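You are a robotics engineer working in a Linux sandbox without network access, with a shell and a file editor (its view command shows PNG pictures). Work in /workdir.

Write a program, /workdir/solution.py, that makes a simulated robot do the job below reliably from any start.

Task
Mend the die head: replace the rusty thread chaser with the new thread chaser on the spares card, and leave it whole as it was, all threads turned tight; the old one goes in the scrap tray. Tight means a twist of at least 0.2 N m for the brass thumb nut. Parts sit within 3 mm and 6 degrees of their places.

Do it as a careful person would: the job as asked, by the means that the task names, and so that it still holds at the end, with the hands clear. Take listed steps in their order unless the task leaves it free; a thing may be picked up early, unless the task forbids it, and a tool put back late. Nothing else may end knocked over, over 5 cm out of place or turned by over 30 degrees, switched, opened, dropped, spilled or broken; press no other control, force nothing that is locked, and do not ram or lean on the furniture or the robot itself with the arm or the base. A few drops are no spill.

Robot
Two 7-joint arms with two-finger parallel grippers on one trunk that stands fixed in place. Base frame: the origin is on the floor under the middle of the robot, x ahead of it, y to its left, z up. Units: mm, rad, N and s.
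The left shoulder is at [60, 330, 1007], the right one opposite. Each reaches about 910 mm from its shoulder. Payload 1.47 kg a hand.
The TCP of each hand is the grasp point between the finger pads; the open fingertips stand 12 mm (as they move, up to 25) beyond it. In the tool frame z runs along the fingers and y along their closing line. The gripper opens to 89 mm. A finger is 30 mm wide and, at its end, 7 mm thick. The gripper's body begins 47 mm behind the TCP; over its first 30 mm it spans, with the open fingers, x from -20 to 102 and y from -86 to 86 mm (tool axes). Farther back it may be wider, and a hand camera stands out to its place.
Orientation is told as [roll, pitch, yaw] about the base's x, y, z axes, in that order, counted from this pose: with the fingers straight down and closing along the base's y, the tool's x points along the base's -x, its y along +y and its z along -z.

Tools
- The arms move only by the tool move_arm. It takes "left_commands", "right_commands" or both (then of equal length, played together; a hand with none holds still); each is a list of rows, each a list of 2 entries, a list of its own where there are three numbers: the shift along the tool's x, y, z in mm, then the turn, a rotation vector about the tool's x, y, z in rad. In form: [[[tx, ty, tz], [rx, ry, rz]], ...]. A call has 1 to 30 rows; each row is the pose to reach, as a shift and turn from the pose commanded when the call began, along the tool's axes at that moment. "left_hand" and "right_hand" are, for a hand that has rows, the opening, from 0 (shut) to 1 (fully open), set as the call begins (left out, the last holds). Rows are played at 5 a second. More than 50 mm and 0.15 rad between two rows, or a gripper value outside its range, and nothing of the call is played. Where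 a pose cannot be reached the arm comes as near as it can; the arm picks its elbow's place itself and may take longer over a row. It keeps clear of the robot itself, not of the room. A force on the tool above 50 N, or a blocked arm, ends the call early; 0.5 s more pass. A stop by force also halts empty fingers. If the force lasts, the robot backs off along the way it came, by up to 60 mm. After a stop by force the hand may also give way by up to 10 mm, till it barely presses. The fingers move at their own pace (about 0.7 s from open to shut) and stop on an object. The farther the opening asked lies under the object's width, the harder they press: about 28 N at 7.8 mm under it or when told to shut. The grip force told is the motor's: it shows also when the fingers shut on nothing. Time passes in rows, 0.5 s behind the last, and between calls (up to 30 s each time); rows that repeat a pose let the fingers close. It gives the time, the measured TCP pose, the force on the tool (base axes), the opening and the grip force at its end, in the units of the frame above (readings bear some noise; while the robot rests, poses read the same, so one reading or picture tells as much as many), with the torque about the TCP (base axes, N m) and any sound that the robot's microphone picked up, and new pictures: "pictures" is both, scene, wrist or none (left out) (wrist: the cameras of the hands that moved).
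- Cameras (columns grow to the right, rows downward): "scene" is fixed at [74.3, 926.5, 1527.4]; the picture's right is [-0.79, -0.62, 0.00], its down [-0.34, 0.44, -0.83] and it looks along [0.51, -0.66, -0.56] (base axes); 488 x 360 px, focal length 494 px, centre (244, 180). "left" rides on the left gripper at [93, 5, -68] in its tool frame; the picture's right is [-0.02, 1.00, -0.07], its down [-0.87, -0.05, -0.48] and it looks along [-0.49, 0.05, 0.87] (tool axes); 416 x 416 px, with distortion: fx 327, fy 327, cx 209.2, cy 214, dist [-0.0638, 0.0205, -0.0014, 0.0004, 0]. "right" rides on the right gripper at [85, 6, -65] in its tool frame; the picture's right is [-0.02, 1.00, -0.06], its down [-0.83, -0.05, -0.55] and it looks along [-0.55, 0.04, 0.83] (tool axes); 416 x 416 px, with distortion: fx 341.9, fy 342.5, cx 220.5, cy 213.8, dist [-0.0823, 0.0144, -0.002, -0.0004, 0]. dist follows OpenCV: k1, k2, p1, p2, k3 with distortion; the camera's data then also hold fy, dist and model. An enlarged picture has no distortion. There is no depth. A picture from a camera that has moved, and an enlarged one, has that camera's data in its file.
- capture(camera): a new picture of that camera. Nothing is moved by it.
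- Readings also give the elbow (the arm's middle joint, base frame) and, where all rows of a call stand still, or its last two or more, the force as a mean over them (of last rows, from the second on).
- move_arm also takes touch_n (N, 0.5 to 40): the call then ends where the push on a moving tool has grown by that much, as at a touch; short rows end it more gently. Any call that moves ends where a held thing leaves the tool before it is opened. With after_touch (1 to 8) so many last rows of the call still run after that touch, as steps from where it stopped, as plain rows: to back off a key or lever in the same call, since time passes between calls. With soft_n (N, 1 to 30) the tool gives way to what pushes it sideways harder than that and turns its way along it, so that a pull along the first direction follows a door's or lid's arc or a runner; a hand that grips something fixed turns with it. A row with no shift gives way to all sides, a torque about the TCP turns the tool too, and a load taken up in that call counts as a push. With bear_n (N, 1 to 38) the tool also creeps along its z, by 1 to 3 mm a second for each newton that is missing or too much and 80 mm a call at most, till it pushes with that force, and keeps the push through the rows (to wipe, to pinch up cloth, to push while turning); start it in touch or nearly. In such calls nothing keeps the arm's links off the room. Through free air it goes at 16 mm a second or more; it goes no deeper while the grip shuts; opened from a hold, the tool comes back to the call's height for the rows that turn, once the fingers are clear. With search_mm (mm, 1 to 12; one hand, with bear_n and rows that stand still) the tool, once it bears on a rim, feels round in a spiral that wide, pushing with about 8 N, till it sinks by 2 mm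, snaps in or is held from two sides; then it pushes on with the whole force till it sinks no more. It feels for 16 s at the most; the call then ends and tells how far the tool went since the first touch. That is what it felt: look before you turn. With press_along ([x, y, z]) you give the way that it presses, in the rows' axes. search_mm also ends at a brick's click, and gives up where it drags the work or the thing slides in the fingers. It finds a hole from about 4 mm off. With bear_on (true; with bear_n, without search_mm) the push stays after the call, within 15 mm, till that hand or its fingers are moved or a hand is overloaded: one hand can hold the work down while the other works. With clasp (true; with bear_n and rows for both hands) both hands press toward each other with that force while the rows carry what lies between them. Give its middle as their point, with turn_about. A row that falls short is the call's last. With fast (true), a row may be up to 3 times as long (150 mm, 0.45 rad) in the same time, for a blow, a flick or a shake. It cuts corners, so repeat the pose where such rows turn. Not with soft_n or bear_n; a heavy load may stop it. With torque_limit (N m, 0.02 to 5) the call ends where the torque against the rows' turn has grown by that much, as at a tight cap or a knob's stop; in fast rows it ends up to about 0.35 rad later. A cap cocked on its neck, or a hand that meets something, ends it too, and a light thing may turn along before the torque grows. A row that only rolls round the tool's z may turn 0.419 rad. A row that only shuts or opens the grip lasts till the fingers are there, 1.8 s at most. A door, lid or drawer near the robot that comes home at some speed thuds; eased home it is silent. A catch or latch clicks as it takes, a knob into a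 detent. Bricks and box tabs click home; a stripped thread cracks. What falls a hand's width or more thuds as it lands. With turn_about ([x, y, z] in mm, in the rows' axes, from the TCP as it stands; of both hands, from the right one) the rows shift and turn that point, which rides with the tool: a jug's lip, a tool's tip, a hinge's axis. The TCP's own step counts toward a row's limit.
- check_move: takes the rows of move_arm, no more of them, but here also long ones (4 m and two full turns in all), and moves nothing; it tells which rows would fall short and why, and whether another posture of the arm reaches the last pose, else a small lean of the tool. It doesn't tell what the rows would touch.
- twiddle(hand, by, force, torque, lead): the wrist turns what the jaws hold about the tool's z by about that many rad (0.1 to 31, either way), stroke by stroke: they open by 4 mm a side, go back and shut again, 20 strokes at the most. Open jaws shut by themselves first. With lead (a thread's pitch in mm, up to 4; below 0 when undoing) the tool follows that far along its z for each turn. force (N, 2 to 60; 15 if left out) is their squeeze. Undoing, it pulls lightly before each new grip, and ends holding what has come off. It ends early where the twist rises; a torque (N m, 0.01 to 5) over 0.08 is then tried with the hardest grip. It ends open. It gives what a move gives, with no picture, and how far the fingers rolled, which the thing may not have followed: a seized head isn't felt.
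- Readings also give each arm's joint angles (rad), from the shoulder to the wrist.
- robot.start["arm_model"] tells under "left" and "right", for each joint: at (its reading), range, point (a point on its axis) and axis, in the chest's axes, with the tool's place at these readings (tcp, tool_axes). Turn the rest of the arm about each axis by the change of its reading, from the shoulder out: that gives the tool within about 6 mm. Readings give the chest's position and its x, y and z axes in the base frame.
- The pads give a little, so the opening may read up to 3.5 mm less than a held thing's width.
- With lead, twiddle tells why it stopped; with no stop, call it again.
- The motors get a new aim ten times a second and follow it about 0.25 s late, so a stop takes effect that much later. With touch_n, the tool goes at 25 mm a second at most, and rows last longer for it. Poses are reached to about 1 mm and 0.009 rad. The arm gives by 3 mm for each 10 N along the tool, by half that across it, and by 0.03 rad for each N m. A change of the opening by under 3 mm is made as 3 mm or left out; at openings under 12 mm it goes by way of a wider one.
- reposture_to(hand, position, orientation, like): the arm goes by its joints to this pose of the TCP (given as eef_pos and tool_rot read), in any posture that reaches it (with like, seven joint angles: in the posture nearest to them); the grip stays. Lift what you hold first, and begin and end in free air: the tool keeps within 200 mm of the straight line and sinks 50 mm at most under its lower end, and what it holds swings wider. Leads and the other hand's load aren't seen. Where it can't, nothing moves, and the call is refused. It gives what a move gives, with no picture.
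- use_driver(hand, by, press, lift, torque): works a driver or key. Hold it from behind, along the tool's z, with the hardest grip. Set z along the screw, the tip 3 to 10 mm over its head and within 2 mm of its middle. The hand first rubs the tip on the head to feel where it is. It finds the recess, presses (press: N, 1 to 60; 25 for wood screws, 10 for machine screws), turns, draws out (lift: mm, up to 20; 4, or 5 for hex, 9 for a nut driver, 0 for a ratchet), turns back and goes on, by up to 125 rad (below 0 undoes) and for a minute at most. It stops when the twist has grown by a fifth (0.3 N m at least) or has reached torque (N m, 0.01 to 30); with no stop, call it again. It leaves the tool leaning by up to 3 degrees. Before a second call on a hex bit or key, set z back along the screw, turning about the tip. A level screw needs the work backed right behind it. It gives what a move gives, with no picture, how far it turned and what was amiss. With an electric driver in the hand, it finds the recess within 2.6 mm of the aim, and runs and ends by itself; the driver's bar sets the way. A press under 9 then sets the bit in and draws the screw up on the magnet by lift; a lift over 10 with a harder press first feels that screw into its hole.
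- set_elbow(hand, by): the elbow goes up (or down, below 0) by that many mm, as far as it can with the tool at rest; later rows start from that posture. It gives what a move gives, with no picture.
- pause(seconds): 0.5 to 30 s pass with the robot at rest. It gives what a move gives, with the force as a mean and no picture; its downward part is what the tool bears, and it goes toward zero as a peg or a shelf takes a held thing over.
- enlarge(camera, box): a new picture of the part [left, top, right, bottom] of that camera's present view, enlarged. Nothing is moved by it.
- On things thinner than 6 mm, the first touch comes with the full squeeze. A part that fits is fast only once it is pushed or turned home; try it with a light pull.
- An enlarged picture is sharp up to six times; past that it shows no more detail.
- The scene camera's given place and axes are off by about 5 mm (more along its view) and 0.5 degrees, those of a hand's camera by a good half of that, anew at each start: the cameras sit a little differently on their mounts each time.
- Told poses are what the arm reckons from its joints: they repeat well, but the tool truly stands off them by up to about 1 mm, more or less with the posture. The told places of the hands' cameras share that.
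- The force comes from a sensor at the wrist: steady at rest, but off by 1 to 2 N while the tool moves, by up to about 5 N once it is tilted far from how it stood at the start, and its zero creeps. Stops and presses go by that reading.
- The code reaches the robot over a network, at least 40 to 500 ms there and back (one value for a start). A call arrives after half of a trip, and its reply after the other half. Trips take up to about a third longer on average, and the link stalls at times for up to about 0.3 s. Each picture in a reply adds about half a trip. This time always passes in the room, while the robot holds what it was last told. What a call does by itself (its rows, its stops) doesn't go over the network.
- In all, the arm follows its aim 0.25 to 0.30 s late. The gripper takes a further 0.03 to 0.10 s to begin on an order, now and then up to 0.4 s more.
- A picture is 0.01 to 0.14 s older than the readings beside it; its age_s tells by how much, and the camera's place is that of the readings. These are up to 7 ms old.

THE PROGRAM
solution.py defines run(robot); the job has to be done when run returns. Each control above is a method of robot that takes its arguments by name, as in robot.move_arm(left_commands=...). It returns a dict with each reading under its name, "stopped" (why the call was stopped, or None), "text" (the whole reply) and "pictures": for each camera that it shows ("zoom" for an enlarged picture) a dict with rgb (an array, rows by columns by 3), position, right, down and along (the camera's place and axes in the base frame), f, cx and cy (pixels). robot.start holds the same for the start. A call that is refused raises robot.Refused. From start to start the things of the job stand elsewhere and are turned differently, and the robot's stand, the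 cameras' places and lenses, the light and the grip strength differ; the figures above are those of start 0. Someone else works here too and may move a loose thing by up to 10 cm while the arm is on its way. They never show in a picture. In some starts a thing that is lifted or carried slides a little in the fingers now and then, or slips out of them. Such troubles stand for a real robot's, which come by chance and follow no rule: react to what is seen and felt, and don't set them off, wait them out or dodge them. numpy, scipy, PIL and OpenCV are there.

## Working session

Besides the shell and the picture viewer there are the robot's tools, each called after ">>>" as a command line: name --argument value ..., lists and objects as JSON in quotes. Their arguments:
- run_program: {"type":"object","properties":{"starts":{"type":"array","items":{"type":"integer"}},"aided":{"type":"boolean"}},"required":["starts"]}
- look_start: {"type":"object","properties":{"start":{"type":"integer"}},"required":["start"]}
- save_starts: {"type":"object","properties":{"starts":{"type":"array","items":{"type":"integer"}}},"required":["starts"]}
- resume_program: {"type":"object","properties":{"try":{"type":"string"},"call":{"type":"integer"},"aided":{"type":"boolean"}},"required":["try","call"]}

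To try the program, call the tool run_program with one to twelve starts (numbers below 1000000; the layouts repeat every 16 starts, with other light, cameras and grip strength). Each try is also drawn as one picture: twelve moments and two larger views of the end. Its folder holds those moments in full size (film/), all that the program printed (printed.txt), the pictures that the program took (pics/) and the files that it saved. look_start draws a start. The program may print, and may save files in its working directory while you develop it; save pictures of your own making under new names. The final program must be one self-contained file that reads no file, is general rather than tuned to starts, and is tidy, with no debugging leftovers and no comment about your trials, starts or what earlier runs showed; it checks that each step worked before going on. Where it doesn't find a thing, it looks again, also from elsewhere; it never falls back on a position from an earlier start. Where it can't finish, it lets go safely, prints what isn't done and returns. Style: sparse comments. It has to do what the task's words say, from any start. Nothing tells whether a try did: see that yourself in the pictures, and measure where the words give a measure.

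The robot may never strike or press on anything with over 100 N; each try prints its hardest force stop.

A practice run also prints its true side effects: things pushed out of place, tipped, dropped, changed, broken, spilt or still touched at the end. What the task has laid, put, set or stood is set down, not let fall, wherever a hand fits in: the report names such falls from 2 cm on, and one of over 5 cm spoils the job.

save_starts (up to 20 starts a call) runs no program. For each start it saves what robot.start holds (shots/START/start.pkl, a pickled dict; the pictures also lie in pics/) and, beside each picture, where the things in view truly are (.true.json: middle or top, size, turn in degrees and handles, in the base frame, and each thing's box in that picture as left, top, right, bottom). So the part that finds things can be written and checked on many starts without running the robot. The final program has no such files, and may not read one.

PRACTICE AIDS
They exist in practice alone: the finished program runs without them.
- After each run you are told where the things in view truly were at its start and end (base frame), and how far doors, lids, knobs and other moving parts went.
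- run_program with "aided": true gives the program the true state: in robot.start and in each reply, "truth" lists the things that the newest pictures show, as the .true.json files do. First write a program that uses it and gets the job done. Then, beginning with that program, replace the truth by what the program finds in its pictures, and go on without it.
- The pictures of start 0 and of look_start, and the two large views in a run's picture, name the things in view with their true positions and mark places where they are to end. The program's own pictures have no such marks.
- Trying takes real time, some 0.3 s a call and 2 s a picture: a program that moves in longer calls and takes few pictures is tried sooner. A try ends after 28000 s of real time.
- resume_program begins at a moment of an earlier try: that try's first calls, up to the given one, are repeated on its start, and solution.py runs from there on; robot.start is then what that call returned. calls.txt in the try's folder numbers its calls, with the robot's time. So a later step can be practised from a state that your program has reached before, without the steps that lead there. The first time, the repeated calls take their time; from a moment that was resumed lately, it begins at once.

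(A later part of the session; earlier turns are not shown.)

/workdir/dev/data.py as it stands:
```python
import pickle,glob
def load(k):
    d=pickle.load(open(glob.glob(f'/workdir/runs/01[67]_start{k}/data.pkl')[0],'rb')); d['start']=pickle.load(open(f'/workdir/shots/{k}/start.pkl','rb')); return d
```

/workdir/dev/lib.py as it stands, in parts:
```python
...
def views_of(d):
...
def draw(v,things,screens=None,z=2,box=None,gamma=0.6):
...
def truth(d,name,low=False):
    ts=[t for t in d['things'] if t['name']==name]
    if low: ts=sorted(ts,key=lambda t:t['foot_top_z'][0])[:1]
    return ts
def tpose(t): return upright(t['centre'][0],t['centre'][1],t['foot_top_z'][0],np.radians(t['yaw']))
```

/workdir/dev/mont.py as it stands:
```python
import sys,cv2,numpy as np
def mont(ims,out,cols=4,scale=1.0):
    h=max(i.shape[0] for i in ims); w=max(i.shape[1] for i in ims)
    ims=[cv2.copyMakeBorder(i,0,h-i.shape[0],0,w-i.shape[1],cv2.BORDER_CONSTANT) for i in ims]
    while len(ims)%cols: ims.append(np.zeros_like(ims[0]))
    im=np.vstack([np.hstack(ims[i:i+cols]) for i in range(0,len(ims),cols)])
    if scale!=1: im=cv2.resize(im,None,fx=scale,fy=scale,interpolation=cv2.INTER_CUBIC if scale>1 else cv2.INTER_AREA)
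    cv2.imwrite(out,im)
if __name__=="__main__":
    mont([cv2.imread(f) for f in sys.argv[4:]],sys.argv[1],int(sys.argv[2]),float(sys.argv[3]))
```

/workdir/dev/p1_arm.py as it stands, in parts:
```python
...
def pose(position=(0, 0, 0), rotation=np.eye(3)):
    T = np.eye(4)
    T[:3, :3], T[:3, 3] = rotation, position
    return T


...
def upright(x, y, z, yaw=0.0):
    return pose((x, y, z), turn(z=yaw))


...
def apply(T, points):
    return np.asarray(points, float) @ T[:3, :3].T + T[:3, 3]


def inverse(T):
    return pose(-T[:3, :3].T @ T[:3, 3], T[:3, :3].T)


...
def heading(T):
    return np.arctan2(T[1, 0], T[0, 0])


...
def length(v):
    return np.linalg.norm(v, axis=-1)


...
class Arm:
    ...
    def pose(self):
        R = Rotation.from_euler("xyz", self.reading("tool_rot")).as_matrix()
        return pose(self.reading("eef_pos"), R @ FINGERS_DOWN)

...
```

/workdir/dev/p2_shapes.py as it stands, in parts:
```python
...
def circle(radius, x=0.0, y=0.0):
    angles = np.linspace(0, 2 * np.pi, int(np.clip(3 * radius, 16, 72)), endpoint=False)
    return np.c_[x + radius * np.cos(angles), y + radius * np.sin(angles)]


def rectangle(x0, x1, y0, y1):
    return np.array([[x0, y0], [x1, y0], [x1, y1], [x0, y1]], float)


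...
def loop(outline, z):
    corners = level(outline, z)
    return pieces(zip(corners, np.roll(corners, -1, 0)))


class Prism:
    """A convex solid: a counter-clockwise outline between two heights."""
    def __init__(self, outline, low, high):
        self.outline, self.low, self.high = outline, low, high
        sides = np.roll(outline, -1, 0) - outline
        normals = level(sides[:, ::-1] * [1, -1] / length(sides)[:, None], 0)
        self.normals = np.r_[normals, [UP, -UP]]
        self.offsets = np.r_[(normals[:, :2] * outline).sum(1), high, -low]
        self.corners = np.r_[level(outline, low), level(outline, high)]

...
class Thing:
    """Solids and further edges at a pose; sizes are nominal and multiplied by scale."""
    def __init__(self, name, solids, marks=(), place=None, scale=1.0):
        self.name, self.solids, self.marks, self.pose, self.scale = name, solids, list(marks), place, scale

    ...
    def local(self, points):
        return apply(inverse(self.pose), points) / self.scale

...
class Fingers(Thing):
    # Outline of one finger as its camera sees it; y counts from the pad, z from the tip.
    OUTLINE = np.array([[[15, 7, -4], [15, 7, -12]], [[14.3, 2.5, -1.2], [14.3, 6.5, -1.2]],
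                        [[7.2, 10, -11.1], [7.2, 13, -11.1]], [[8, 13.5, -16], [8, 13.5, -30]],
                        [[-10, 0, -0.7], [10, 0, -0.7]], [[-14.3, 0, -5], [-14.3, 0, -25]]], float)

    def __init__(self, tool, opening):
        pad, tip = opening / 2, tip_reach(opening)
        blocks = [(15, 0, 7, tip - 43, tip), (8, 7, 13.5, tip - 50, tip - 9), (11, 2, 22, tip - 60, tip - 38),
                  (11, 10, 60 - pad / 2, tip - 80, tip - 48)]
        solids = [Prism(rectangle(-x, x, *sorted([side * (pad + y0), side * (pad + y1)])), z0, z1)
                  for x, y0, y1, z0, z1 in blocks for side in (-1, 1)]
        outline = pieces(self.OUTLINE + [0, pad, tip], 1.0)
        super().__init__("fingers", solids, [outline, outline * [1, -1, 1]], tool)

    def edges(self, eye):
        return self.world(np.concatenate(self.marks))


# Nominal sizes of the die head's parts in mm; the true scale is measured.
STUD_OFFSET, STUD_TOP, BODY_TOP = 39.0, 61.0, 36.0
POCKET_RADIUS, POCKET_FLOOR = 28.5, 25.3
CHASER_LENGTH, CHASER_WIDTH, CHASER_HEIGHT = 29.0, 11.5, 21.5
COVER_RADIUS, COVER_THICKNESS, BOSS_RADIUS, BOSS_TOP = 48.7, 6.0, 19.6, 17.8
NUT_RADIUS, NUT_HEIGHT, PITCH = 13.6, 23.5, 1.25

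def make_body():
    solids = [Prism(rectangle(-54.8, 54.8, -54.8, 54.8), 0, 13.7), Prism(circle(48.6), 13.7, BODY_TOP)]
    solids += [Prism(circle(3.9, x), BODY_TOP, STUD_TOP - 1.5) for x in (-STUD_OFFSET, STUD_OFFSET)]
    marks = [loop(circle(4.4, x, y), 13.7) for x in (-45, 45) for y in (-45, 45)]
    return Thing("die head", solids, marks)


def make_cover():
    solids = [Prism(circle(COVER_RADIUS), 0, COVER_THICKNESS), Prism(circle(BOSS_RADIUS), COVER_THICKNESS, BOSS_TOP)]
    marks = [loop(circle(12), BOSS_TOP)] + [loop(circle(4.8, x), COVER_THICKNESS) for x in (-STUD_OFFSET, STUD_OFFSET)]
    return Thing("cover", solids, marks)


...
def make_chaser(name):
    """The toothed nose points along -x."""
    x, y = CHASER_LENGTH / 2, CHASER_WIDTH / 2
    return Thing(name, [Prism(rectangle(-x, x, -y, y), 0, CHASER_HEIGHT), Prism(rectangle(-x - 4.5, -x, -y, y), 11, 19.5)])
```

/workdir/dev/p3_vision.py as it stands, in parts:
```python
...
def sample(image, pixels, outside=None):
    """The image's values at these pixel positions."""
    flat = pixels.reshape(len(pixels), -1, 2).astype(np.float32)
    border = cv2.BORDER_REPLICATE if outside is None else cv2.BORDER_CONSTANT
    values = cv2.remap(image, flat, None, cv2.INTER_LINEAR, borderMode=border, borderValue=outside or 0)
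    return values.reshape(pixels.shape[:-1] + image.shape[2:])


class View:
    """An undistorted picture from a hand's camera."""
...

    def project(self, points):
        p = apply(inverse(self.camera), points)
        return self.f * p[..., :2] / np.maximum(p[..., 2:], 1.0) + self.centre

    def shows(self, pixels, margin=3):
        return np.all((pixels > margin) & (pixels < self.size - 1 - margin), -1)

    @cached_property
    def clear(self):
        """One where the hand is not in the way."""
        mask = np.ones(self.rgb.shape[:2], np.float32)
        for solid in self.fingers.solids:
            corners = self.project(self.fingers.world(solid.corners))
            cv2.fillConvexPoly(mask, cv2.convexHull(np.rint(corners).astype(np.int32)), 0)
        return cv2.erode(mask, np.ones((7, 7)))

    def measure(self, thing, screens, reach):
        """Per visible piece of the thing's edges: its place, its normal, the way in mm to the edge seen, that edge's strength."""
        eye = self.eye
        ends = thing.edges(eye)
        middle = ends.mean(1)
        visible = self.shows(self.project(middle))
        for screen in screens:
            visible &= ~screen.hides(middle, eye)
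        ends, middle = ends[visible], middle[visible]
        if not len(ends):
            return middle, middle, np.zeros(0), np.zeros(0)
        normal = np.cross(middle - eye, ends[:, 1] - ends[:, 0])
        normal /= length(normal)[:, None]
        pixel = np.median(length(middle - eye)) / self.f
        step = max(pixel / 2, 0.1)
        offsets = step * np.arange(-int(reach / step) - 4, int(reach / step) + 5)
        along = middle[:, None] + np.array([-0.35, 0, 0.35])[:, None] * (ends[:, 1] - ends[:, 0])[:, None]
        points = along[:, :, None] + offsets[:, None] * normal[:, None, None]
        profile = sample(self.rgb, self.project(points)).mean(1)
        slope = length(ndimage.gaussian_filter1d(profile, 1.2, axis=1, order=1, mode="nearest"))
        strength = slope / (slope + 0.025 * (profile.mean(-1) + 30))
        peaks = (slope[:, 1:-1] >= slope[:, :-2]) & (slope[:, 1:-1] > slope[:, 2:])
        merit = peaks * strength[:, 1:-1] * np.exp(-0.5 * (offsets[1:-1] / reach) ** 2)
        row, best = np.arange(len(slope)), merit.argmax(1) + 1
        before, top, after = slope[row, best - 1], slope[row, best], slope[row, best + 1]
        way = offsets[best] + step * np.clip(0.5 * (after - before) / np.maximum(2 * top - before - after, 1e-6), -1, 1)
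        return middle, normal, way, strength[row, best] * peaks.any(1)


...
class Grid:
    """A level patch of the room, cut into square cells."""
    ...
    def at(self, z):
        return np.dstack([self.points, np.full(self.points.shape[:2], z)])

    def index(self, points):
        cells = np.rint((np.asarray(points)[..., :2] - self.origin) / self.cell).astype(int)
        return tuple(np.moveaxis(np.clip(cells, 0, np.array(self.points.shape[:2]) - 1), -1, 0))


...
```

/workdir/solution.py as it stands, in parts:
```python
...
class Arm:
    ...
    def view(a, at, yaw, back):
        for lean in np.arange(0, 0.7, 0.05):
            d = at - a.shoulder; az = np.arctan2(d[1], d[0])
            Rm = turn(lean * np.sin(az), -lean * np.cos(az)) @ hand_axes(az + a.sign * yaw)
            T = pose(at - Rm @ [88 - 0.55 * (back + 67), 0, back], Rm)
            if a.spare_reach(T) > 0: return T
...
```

```bash
cd /workdir && python3 - <<'E'
import re
s=open('dev/p2_shapes.py').read()
a=s.index("    OUTLINE = np.array"); b=s.index("    def __init__(self, tool, opening)")
s=s[:a]+'''    OUTLINE = np.array([[[15.65, 6.93, -4], [15.65, 6.93, -12]], [[15.1, 2.5, -1.97], [15.1, 6.5, -1.97]],
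                        [[6.15, 10, -10.1], [6.15, 13, -10.1]], [[7.6, 13.92, -16], [7.6, 13.92, -30]],
                        [[-10, 0.1, -1.3], [10, 0.1, -1.3]], [[-14.95, 0.1, -5], [-14.95, 0.1, -25]]])

'''+s[b:]
s=s.replace("13.6, 23.5, 1.25","13.5, 23.6, 1.25")
open('dev/p2_shapes.py','w').write(s)
E
cd dev; export OMP_NUM_THREADS=1; python3 t_geo.py
```

```text
0 l [0.12 0.19 0.01] [ 0.08 -0.02  0.01] [ 0.5 -0.1 -0.4 -0.1] [-0.3 -0.3  0.1  0.3] [-0.6 -0.1  0.3 -0.1] [ 0.6 -0.3 -0.1  0.9]
1 l [-0.12  0.48 -0.08] [ 0.61  0.09 -0.04] [ 0.2 -0.1 -1.   0.4] [ 0.2 -0.2  0.1  0.6] [-0.2 -0.4  0.6  0.4] [ 0.5 -0.   0.5  0.8]
2 l [-0.17  0.05 -0.27] [0.01 0.23 0.08] [ 0.1  0.5 -0.6  0.2] [0.1 0.2 0.5 0.4] [ 0.2 -0.6  1.1  0.2] [-0.2 -0.1  0.6  0.2]
3 l [-0.23 -0.08 -0.32] [0.   0.21 0.07] [ 0.9  0.6 -0.9  0.6] [0.9 0.7 0.4 0.5] [1.2 0.4 0.6 0.5] [0.5 1.  0.8 0.6]
4 r [0.12 0.32 0.08] [ 0.01 -0.09  0.21] [-0.7  0.4 -0.1 -0.6] [-0.7  0.4  0.3 -0.4] [-0.3  0.2  1.  -0.1] [-0.1  0.6  1.2 -0.4]
5 r [ 0.01 -0.04  0.08] [0.05 0.1  0.21] [-1.1 -0.2 -1.7 -0.2] [-0.8 -0.  -0.6  0.1] [-0.6 -0.3 -0.1 -0.5] [-0.9  0.3 -0.6 -0.3]
6 r [-0.12 -0.47 -0.23] [ 0.16  0.2  -0.01] [-0.3 -0.  -1.1 -0.1] [ 0.4  0.  -0.6  0.2] [ 0.4  0.2 -0.1 -0.1] [ 0.2  0.6  0.7 -0.1]
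7 r [-0.01 -0.27 -0.05] [-0.27 -0.19  0.04] [ 0.2  0.1 -0.5  0.4] [ 0.1  0.4 -0.   0.6] [-0.1  0.   0.3  0.4] [-0.6  0.1  0.8  0.2]
8 l [ 0.05 -0.17 -0.02] [-0.12  0.   -0.22] [ 0.3 -0.1  0.   0. ] [ 0.3 -0.3  0.2  0.2] [-0.6  0.1  0.5 -0.1] [0.2 0.4 0.5 0.2]
9 r [-0.04 -0.34 -0.27] [-0.1   0.11  0.21] [-0.1 -0.5 -1.3  0.2] [0.1 0.3 0.3 0.5] [ 0.4 -0.2  0.5  0.4] [0.3 0.2 0.4 0.6]
10 r [-0.07  0.28 -0.22] [ 0.41  0.09 -0.21] [ 0.   0.2 -0.3 -0. ] [ 0.2 -0.   1.1  0.4] [-0.4  0.1  1.1  0.3] [-0.   0.   0.8  0.3]
11 l [ 0.15 -0.11  0.23] [ 0.24 -0.08 -0.1 ] [-0.2 -0.1  1.4 -0.6] [ 0.1 -0.4  0.7  0.1] [-0.7 -0.   0.6  0.6] [-0.2  0.4  1.1 -0.4]
12 l [-0.06  0.16  0.01] [-0.13 -0.11  0.08] [ 0.8 -1.   2.   0.3] [ 0.8 -1.1  2.2  0.4] [ 0.4 -1.4  2.2  0.1] [ 0.2 -0.9  2.3  0.5]
13 r [-0.05 -0.32 -0.04] [ 0.15  0.11 -0.09] [ 0.7  0.3 -0.9  0.2] [-0.1  0.3 -0.1  0.3] [0.2 0.2 0.9 0.2] [ 0.4 -0.4  0.5  0.1]
14 r [-0.11 -0.23 -0.15] [-0.23  0.03  0.03] [-0.4 -1.  -1.1  0.6] [-0.3 -0.9  0.1  1. ] [-0.7 -1.  -0.   0.8] [-0.8 -0.8  0.6  0.5]
15 l [-0.21 -0.25 -0.26] [-0.26  0.32 -0.13] [ 0.  -1.3 -0.3  0.2] [-0.2 -1.3  1.   0.1] [ 0.3 -0.7  1.4 -0.2] [-0.1 -0.9  1.   0. ]
('cover', 12, 18) 1728 [0.07 0.38 0.  ] 0.08
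('cover', 20, 6) 1160 [-0.11  0.21  0.  ] 0.11
('cover', 20, 18) 2769 [-0.05 -0.72  0.  ] 0.2
('cover', 49, 0) 2235 [0.09 0.53 0.  ] 0.07
('cover', 49, 6) 5566 [-0.03 -0.01  0.  ] 0.14
('die head', 3, 14) 394 [ 0.06  0.05 -0.02] 0.1
('die head', 4, 14) 415 [0.09 0.05 0.  ] 0.12
('die head', 5, 14) 444 [0.1  0.02 0.09] 0.13
('die head', 6, 14) 464 [0.1  0.02 0.1 ] 0.12
('die head', 49, 14) 2408 [ 0.14 -0.63  0.  ] 0.1
('die head', 49, 36) 2226 [0.28 1.51 0.  ] 0.1
('fing', np.int64(0), 0) 747 [-0.    0.01 -0.  ] 0.05
('fing', np.int64(1), 0) 375 [ 0.03  0.   -0.03] 0.03
('fing', np.int64(2), 0) 228 [-0.07  0.    0.14] 0.1
('fing', np.int64(3), 0) 1133 [0.01 0.   0.  ] 0.05
('fing', np.int64(4), 0) 1916 [ 0.   -0.03 -0.08] 0.05
('fing', np.int64(5), 0) 1820 [-0.   -0.03  0.  ] 0.05
('plate', 55, 0) 4125 [-0.46  0.06  0.  ] 0.32
('plate', 55, 14) 7656 [-0.06  0.04  0.  ] 0.11
('thumb nut', 8, 0) 621 [-0.02  0.31  0.  ] 0.14
('thumb nut', 13, 14) 1894 [-0.07 -0.06  0.  ] 0.09
('thumb nut', 13, 24) 3674 [ 0.05 -0.05  0.  ] 0.06
```

```bash
cd /workdir && python3 - <<'E'
s=open('dev/p2_shapes.py').read()
s=s.replace("54.8), 0, 13.7), Prism(circle(48.6), 13.7,","54.8), 0, 12.9), Prism(circle(48.8), 12.9,").replace("loop(circle(4.4, x, y), 13.7) for x in (-45, 45) for y in (-45, 45)","loop(circle(4.5, x, y), 12.9) for x in (-45.1, 45.1) for y in (-45.1, 45.1)")
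s=s.replace("39.0, 61.0, 36.0","39.0, 61.0, 37.0").replace("48.7, 6.0, 19.6, 17.8","48.8, 5.8, 19.55, 17.7").replace("circle(12), BOSS","circle(12.1), BOSS")
open('dev/p2_shapes.py','w').write(s)
E
cat > dev/t_open.py <<'E'
from lib import *
import pickle
d=load(0); arms,V=views_of(d); a=arms['left']; a.mount=pickle.load(open('mounts.pkl','rb'))[0]['left']
def vw(n):
    r=pickle.load(open(f'/workdir/runs/{n}.pkl','rb')); p=dict(list(r['pictures'].values())[0]); a.opening=r.get('left_width',80)
    print(n,list(r['pictures']),p['f'],'dist' in p,p['position'])
    if 'dist' in p:
        K=np.array([[p['f'],0,p['cx']-.5],[0,p['fy'],p['cy']-.5],[0,0,1]]); K2=K.copy(); K2[1,1]=p['f']
        p['rgb']=cv2.undistort(p['rgb'],K,np.array(p['dist']),None,K2)
    return View(p,a)
op=[vw(f'007_start0/open{i}') for i in range(3)]; em=[vw(f'008_start0/empty{i}') for i in range(2)]
body=make_body(); body.pose=upright(675.5,86.9,738,np.radians(-113))
ch=[make_chaser('c') for i in range(4)]
def seat():
  for i,c in enumerate(ch): c.pose=body.pose@upright(0,0,0,np.pi/4+i*np.pi/2)@upright(POCKET_RADIUS,0,POCKET_FLOOR)
seat(); fit(op,{body:np.array([3,3,1,0,0,.03,0])},ch); print(body.position,np.degrees(heading(body.pose)))
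seat(); P=[c.pose for c in ch]; fit(op,{c:np.array([2,2,2,0,0,.03,0]) for c in ch},[body],reach=2)
for c,p in zip(ch,P): print((inverse(p)@c.pose)[:3,3],np.degrees(heading(inverse(p)@c.pose)))
ims=[draw(v,[body]+ch,z=2) for v in op[:2]]
fit(em,{body:np.array([3,3,1,0,0,.03,0])},ch); seat(); print(body.position)
ims+=[draw(v,[body,ch[0],ch[2],ch[3]],z=2) for v in em]
mont(ims,'/workdir/pics/m.png',2)
E
cd dev; python3 t_open.py
```

```text
007_start0/open0 ['zoom'] 472.9 False [582.2  92.1 918. ]
007_start0/open1 ['zoom'] 472.9 False [663.6  -5.  917.2]
007_start0/open2 ['zoom'] 666.2 False [611.9  67.4 897.1]
008_start0/empty0 ['zoom'] 472.9 False [582.1  92.5 916.5]
008_start0/empty1 ['zoom'] 668.5 False [723.9   7.4 896.3]
[675.04  86.83 737.59] -112.54255325116283
[-0.26 -0.5   0.6 ] -0.07340377590407976
[-0.68 -0.08  0.37] 0.524583025261984
[-0.71  0.44  1.36] 0.22879834169716176
[-0.45 -0.02  0.08] -0.1905796167038203
[675.26  86.82 737.59]
```

View /workdir/pics/m.png

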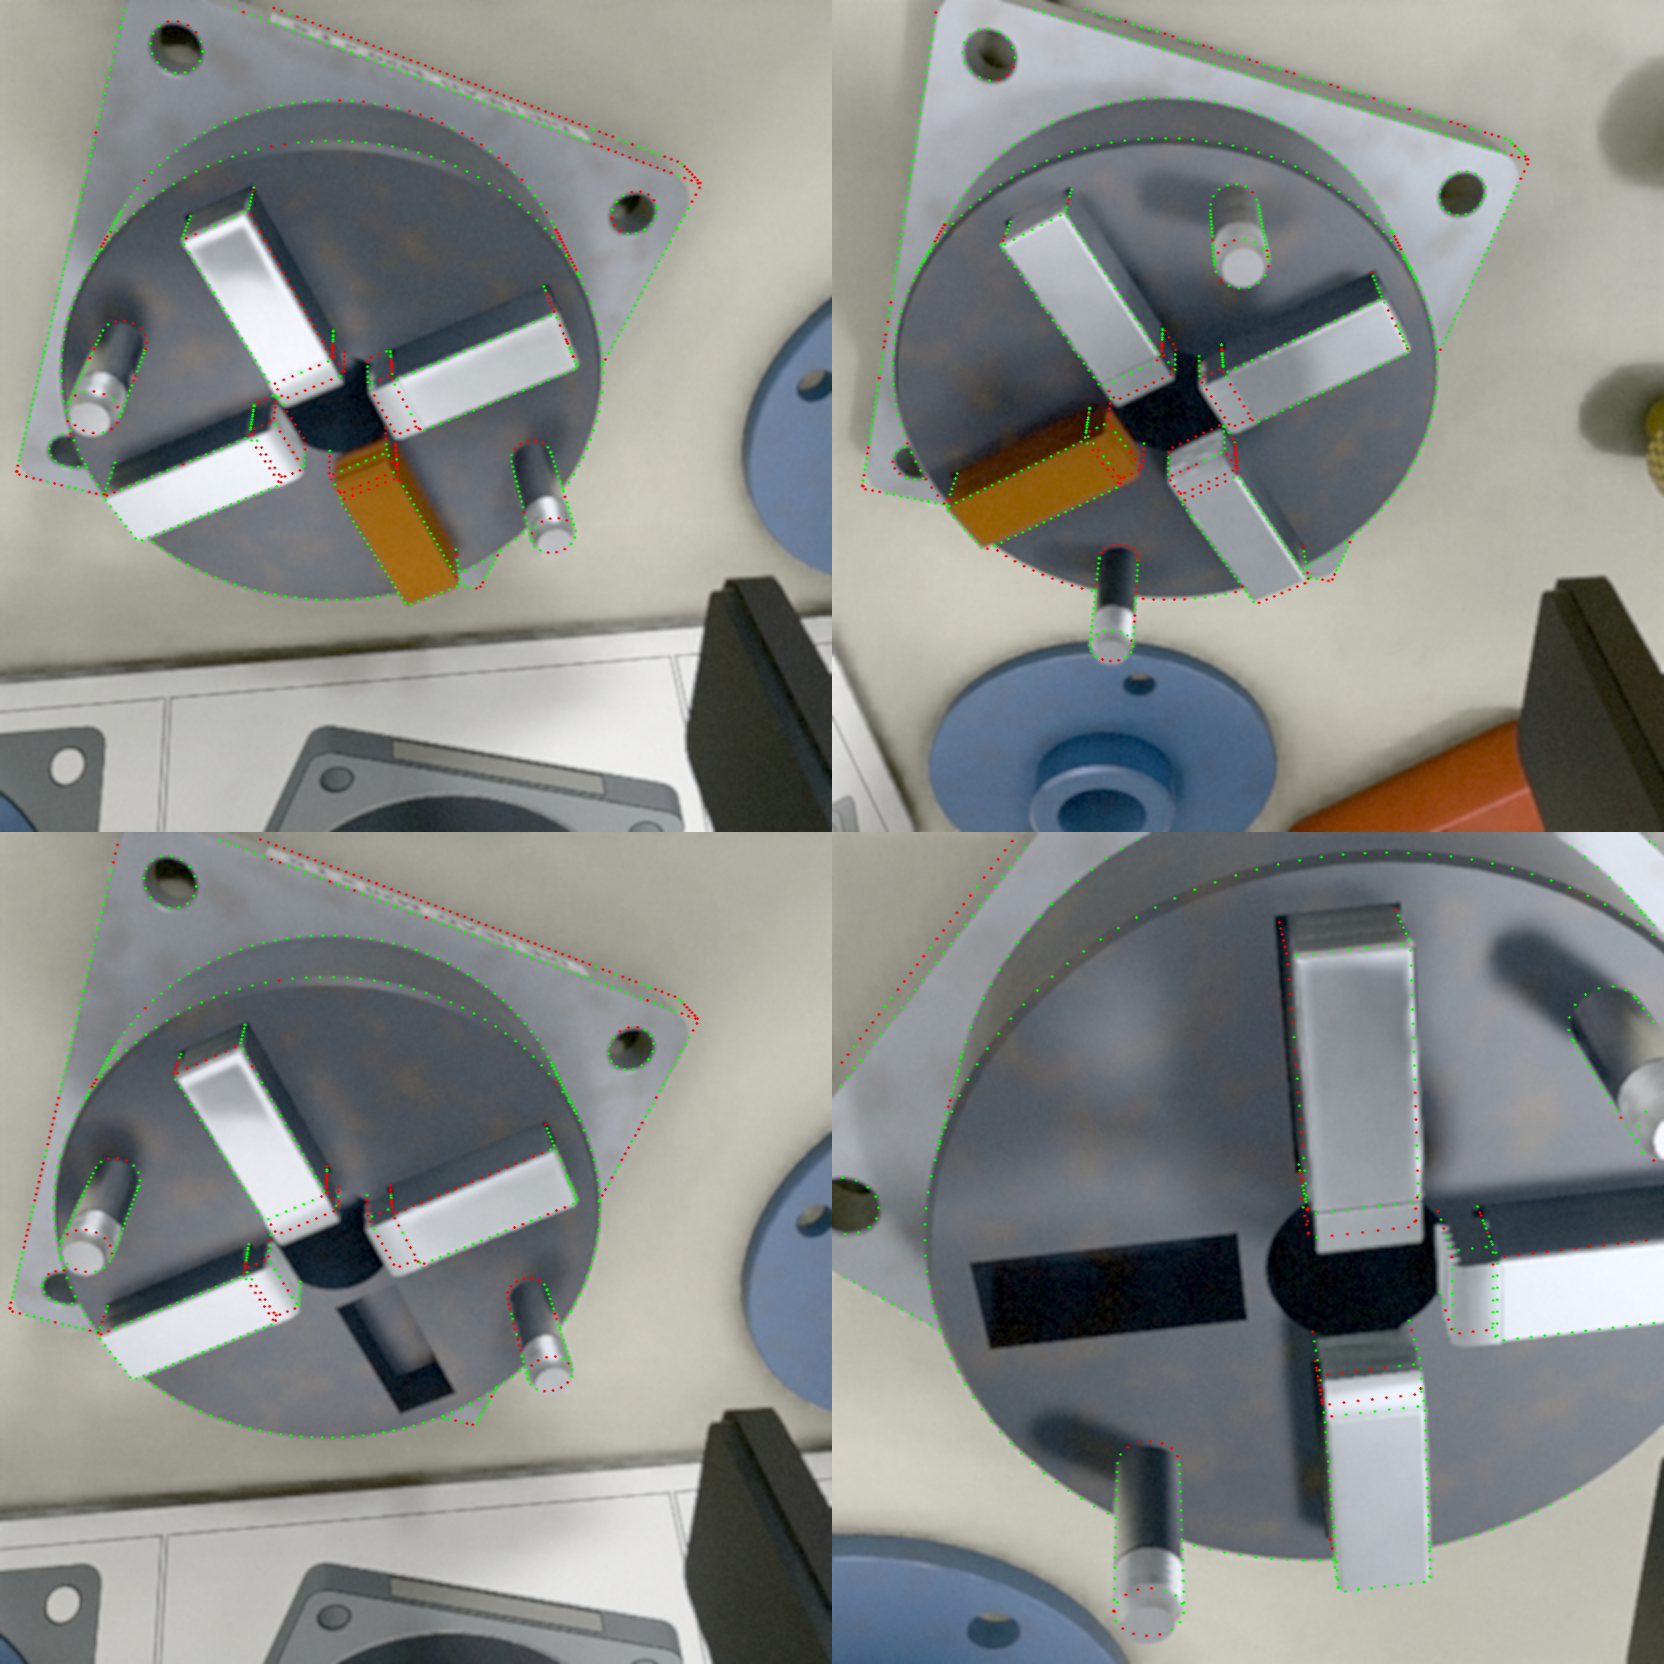

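```bash
cd /workdir/dev && cat >> t_open.py <<'E'
def reg(A,Y,W,lam=0.3):
    x=np.zeros(A.shape[1])
    for i in range(30):
        w=W/(1+((Y-A@x)/0.3)**2); x=np.linalg.solve((A.T*w)@A+np.eye(len(x))*lam,(A.T*w)@Y)
    return x,np.median(abs(Y-A@x))
q=np.array([13.5,43.5,6.2,38.])
for it in range(3):
    pk=Thing('p',[],[loop(rectangle(q[0],q[1],-q[2],q[2]),q[3])],body.pose@upright(0,0,0,3*np.pi/4))
    m,n,w,s=map(np.concatenate,zip(*[v.measure(pk,[ch[0],ch[2],ch[3]],1.2) for v in em])); p=pk.local(m); n=n@pk.pose[:3,:3]
    x,r=reg(np.c_[n[:,0]*(p[:,0]<28),n[:,0]*(p[:,0]>28),n[:,1]*np.sign(p[:,1]),n[:,2],n[:,1]],w,s**2); q+=x[:4]; print('pocket',q,x[4],r)
for name,c,r0,z in(('bore',0,10,38),('top',0,47.8,38),('tip',39,2.9,61),('tip2',39,3.9,60)):
  q=np.array([r0,z,c],float)
  for it in range(3):
    pk=Thing('p',[],[loop(circle(q[0],k*q[2]),q[1]) for k in(-1,1)],body.pose)
    m,n,w,s=map(np.concatenate,zip(*[v.measure(pk,[ch[0],ch[2],ch[3]],0.6 if name!='bore' else 1.5) for v in em+op])); p=pk.local(m); n=n@pk.pose[:3,:3]
    rr=p[:,:2]-np.sign(p[:,:1])*[q[2],0]; rr/=length(rr)[:,None]
    x,r=reg(np.c_[(n[:,:2]*rr).sum(1),n[:,2],n[:,0]*np.sign(p[:,0])*(c>0)],w,s**2); q+=x
  print(name,q,r)
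E
python3 t_open.py | tail -7
cat > t_ch.py <<'E'
from lib import *
import pickle
def reg(A,Y,W,lam=0.3):
    x=np.zeros(A.shape[1])
    for i in range(30):
        w=W/(1+((Y-A@x)/0.3)**2); x=np.linalg.solve((A.T*w)@A+np.eye(len(x))*lam,(A.T*w)@Y)
    return x,np.median(abs(Y-A@x))
M=pickle.load(open('mounts.pkl','rb')); ims=[]; R=[]
for k in range(16):
    d=load(k); arms,V=views_of(d)
    for n,a in arms.items(): a.mount=M[k][n]
    c=make_chaser('n'); c.scale=M[k]['s']/1.003; t=truth(d,'thread chaser',True)[0]; P=c.pose=tpose(t)@pose((2.4,0,0))
    vs=V[-2:]; fit(vs,{c:np.array([3,3,2,0,0,.03,0])},reach=2)
    print(k,(inverse(P)@c.pose)[:3,3],np.degrees(heading(inverse(P)@c.pose)).round(1))
    for v in vs:
        m,n,w,s=v.measure(c,[c],1); R.append(np.c_[c.local(m),n@c.pose[:3,:3],w/c.scale,s])
    if k in(0,5,9): ims+=[draw(v,[c],z=3,box=(100,100,316,316),gamma=0.8) for v in vs]
R=np.concatenate(R); mont(ims,'/workdir/pics/m.png',3)
keys=[(0,v) for v in np.unique(np.concatenate([s.outline[:,0] for s in c.solids]))]+[(1,v) for v in np.unique(c.solids[0].outline[:,1])]+[(2,v) for s in c.solids for v in (s.low,s.high)]
x,r=reg(np.array([R[:,3+i]*(abs(R[:,i]-v)<0.01) for i,v in keys]).T,R[:,6],R[:,7]**2)
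print([(i,float(v),round(float(v+d),2)) for (i,v),d in zip(keys,x)],r)
E
python3 t_ch.py
```

```text
pocket [13.38 43.46  6.2  37.72] -0.020555880679336676 0.06411364935744561
pocket [13.37 43.46  6.2  37.71] -0.021757470463603573 0.061153095314901304
pocket [13.37 43.46  6.2  37.71] -0.02161141232779345 0.059765130092471155
bore [10.63 37.89  0.  ] 0.120630795751711
top [48.05 37.79  0.  ] 0.16644142369238177
tip [ 2.99 61.26 39.12] 0.10485348048981366
tip2 [ 3.79 60.02 39.33] 0.20474884833147236
0 [-0.35  0.47 -0.07] 0.0
1 [-1.29  0.54  0.23] 0.4
2 [ 0.14  1.01 -0.1 ] 0.3
3 [-0.73 -0.72  1.96] 0.4
4 [-0.2  -0.84  1.11] 0.7
5 [-1.29 -0.13 -0.72] 0.2
6 [-0.17 -0.2  -0.78] 0.3
7 [-0.02 -0.28  1.  ] 0.2
8 [0.36 0.05 2.17] 1.1
9 [-0.15  0.18 -0.13] -1.2
10 [-0.49  1.54  0.08] 0.0
11 [ 0.6  -0.38 -0.41] -0.6
12 [-1.34  0.01  1.93] -0.1
13 [-0.42 -0.56  0.46] 0.0
14 [-0.16 -0.84  1.62] -0.1
15 [ 0.88 -0.15 -0.51] -0.2
[(0, -19.0, -19.2), (0, -14.5, -14.36), (0, 14.5, 14.43), (1, -5.75, -5.59), (1, 5.75, 5.55), (2, 0.0, -0.32), (2, 21.5, 21.25), (2, 11.0, 12.2), (2, 19.5, 20.93)] 0.18655015701432348
```

View /workdir/pics/m.png

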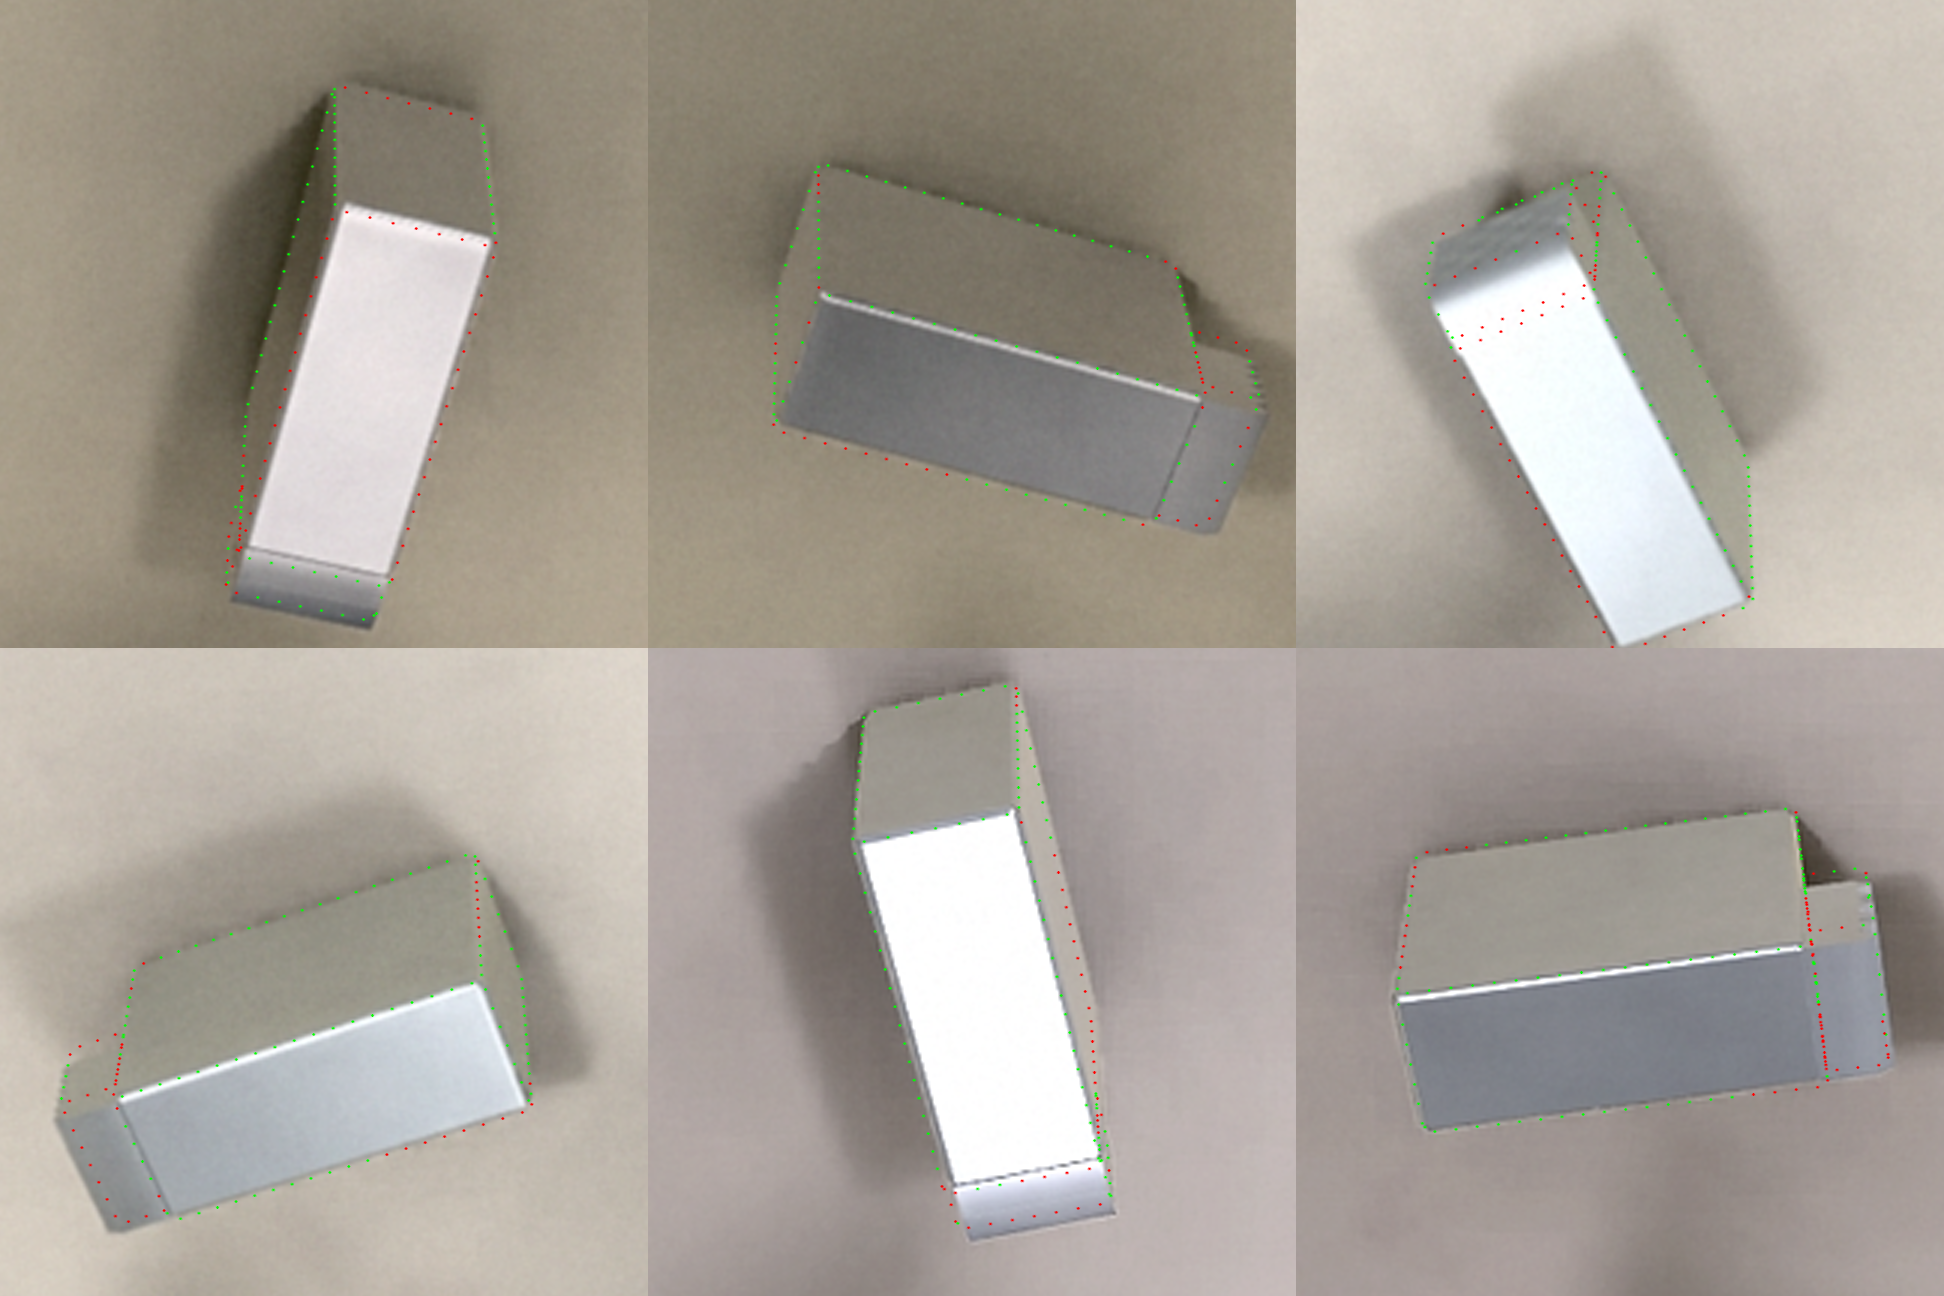

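```bash
cd /workdir && python3 - <<'E'
s=open('dev/p2_shapes.py').read()
s=s[:s.index("# Nominal sizes")]+'''# Nominal sizes of the die head's parts in mm; their common scale is measured.
STUD_OFFSET, STUD_TOP, BODY_TOP = 39.1, 61.1, 37.75
POCKET_OFFSET, POCKET_FLOOR = 28.4, 25.7
CHASER_WIDTH, CHASER_HEIGHT = 11.6, 21.5
COVER_RADIUS, COVER_THICKNESS, BOSS_RADIUS, BOSS_TOP = 48.8, 5.8, 19.55, 17.7
NUT_RADIUS, NUT_HEIGHT, PITCH = 13.5, 23.6, 1.25
COVER_SEAT = POCKET_FLOOR + CHASER_HEIGHT
NUT_SEAT = COVER_SEAT + COVER_THICKNESS


def make_body():
    solids = [Prism(rectangle(-54.8, 54.8, -54.8, 54.8), 0, 12.9), Prism(circle(48.8), 12.9, 37)]
    marks = [loop(circle(4.5, x, y), 12.9) for x in (-45.1, 45.1) for y in (-45.1, 45.1)]
    marks += [loop(circle(48), BODY_TOP), loop(circle(10.65), BODY_TOP)]
    for x in (-STUD_OFFSET, STUD_OFFSET):
        solids.append(Prism(circle(3.8, x), BODY_TOP, STUD_TOP - 1))
        marks.append(loop(circle(3, x), STUD_TOP))
    return Thing("die head", solids, marks)


def make_cover():
    solids = [Prism(circle(COVER_RADIUS), 0, COVER_THICKNESS), Prism(circle(BOSS_RADIUS), COVER_THICKNESS, BOSS_TOP)]
    marks = [loop(circle(12.1), BOSS_TOP)] + [loop(circle(4.8, x), COVER_THICKNESS) for x in (-STUD_OFFSET, STUD_OFFSET)]
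    return Thing("cover", solids, marks)


def make_nut():
    return Thing("thumb nut", [Prism(circle(7.8), 0, 13.7), Prism(circle(NUT_RADIUS), 13.7, NUT_HEIGHT)])


def make_chaser(name):
    """The toothed nose points along -x."""
    return Thing(name, [Prism(rectangle(-14.45, 14.45, -5.55, 5.55), 0, 21.35), Prism(rectangle(-19.4, -14.45, -5.4, 5.4), 12.7, 21.35)])
'''
open('dev/p2_shapes.py','w').write(s)
E
cd dev; python3 t_ch.py | tail -1
cat > t_col.py <<'E'
from lib import *
import pickle,collections
M=pickle.load(open('mounts.pkl','rb')); S=collections.defaultdict(list)
ch=lambda c:np.log([(c[0]+8)/(c[1]+8),(c[2]+8)/(c[1]+8),c[1]+8])
for k in range(16):
    d=load(k); arms,V=views_of(d)
    for n,a in arms.items():
        a.mount=M[k][n]; g=Grid((630,0),(70,150),3); px=[]; per=[]
        for v in V:
            if v.arm is a:
                p=v.project(g.at(740)); x=sample(v.rgb,p)[sample(v.clear,p,0)>.5]
                if v.tag=='survey': px.append(x)
                if len(x)>500 and v.tag!='head': per.append(ch(np.median(x,0)))
        w=ch(np.median(np.concatenate(px),0))
        if k<4: print(k,n,w,*per)
        for v in V:
            if v.arm is not a: continue
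            for t in d['things']:
                if t['name'] in('leaflet','die head body','rusty thread chaser') or (t['name']=='thread chaser' and t is not truth(d,'thread chaser',True)[0]): continue
                P=np.array([*t['centre'][:2],t['foot_top_z'][1]])
                if 'cover' in t['name']: P=apply(tpose(t),[0,35,6])
                if 'tray' in t['name']: P[2]-=20
                p=v.project(P[None,None])
                if sample(v.clear,p,0)[0,0]>.9: S[t['name']].append(ch(sample(v.rgb,p)[0,0])-w)
for n,x in S.items(): print(n,len(x),*np.percentile(x,[0,3,50,97,100],axis=0).T)
E
python3 t_col.py
```

```text
[(0, -19.4, -19.35), (0, -14.45, -14.36), (0, 14.45, 14.38), (1, -5.55, -5.51), (1, 5.55, 5.49), (2, 0.0, -0.1), (2, 21.35, 21.37), (2, 12.7, 12.69), (2, 21.35, 21.37)] 0.12545461953911619
0 left [ 0.05 -0.07  4.8 ] [-0.04  0.    4.57] [ 0.01 -0.09  4.93] [ 0.07 -0.09  4.76]
0 right [ 0.09 -0.15  4.91] [ 0.09 -0.16  4.91] [ 0.08 -0.16  4.92] [ 0.12 -0.13  4.88]
1 left [ 0.08 -0.15  4.98] [ 0.01 -0.08  4.91] [ 0.07 -0.16  5.02]
1 right [ 0.13 -0.21  4.71] [ 0.12 -0.21  4.78] [ 0.12 -0.2   4.62]
2 left [ 0.02 -0.    4.76] [ 0.06 -0.05  4.21] [-0.06  0.08  4.76] [ 0.05 -0.03  4.8 ]
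2 right [ 0.1  -0.05  4.97] [ 0.05 -0.07  5.15] [ 0.07 -0.07  5.04] [0.13 0.01 4.8 ] [ 0.06 -0.06  5.04]
3 left [ 0.1  -0.13  5.09] [ 0.08 -0.01  4.51] [ 0.1  -0.14  5.12] [ 0.09 -0.14  5.1 ]
3 right [ 0.08 -0.14  5.07] [ 0.08 -0.14  5.08] [ 0.08 -0.15  5.05] [ 0.08 -0.14  5.14] [ 0.08 -0.14  5.09] [ 0.08 -0.16  4.99]
brass thumb nut 162 [-0.08  0.02  0.13  0.2   0.22] [-1.77 -1.12 -0.58 -0.21 -0.17] [-0.8  -0.64  0.    0.47  0.59]
scrap tray 53 [0.58 0.61 0.87 1.09 1.13] [-1.13 -0.9  -0.31  0.02  0.04] [-1.37 -1.34 -0.98 -0.45 -0.35]
thread chaser 92 [-0.17 -0.16 -0.08 -0.03  0.02] [0.01 0.02 0.11 0.2  0.21] [-0.54 -0.46  0.08  0.56  0.6 ]
die head cover 90 [-0.42 -0.34 -0.21 -0.13 -0.11] [0.19 0.21 0.33 0.43 0.46] [-0.82 -0.74 -0.33  0.03  0.1 ]
spares card 57 [0.06 0.12 0.19 0.25 0.3 ] [-0.48 -0.42 -0.27 -0.17 -0.11] [-0.59 -0.42 -0.11  0.05  0.06]
```

```bash
cd /workdir && python3 - <<'E'
s=open('dev/p3_vision.py').read()
s=s.replace('''    def measure(self''','''    @cached_property
    def tint(self):
        """Redness, blueness and brightness of each pixel, as logarithms relative to the bench top."""
        red, green, blue = np.moveaxis(np.log((cv2.GaussianBlur(self.rgb, (0, 0), 1.2) + 8) / (self.arm.bench_colour + 8)), -1, 0)
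        return np.dstack([red - green, blue - green, green]).astype(np.float32)

    @cached_property
    def bare(self):
        """One where the picture looks like bare bench top."""
        slope = np.hypot(*np.gradient(self.tint[..., 2]))
        return ((length(self.tint[..., :2]) < 0.11) & (self.tint[..., 2] > -0.9) & (slope < 0.028)).astype(np.float32)

    def read(self, image, points):
        """The image's values at these points of the room, and which of them are in view."""
        pixels = self.project(points)
        return sample(image, pixels), sample(self.clear, pixels, outside=0) > 0.5

    def measure(self''')
s+='''

def blend(views, images, points):
    """The mean of the views' images at these points; zero where none shows them."""
    values, seen = zip(*[view.read(np.float32(image), points) for view, image in zip(views, images)])
    return np.sum(np.multiply(values, seen), 0) / np.maximum(np.sum(seen, 0), 1)
'''
open('dev/p3_vision.py','w').write(s)
s=open('dev/lib.py').read()
s+='''
import pickle
def ready(k):
    M=pickle.load(open('/workdir/dev/mounts.pkl','rb'))
    d=load(k); arms,V=views_of(d)
    for n,a in arms.items():
        a.mount=M[k][n]
        a.bench_colour=np.median(np.concatenate([c[s] for c,s in (v.read(v.rgb,Grid((630,0),(70,150),3).at(740)) for v in V[:6] if v.arm is a)]),0)
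    return d,arms,V,M[k]['s']/1.003
'''
open('dev/lib.py','w').write(s)
E
cd dev; cat > t_map.py <<'E'
from lib import *
ims=[]
for k in range(16):
    d,arms,V,s=ready(k); b=tpose(truth(d,'die head body')[0]); S=V[:6]
    g=Grid((700,0),(250,500),2)
    bare=blend(S,[v.bare for v in S],g.at(b[2,3]))
    m=ndimage.binary_opening(bare>0.7,iterations=2); lab,n=ndimage.label(m)
    near=lab[(length(g.points-b[:2,3])<130)&m]; t=lab==np.bincount(near).argmax()
    im=np.dstack([bare*200,bare*200,bare*200]).astype(np.uint8); im[t]=(90,200,90)
    c=truth(d,'thread chaser',True)[0]['centre']; i,j=g.index(c); cv2.circle(im,(int(j),int(i)),14,(0,0,255),1)
    ims.append(im[::-1,::-1])
mont(ims,'/workdir/pics/m.png',4,0.9)
E
python3 t_map.py
```

```text
(no output)
```

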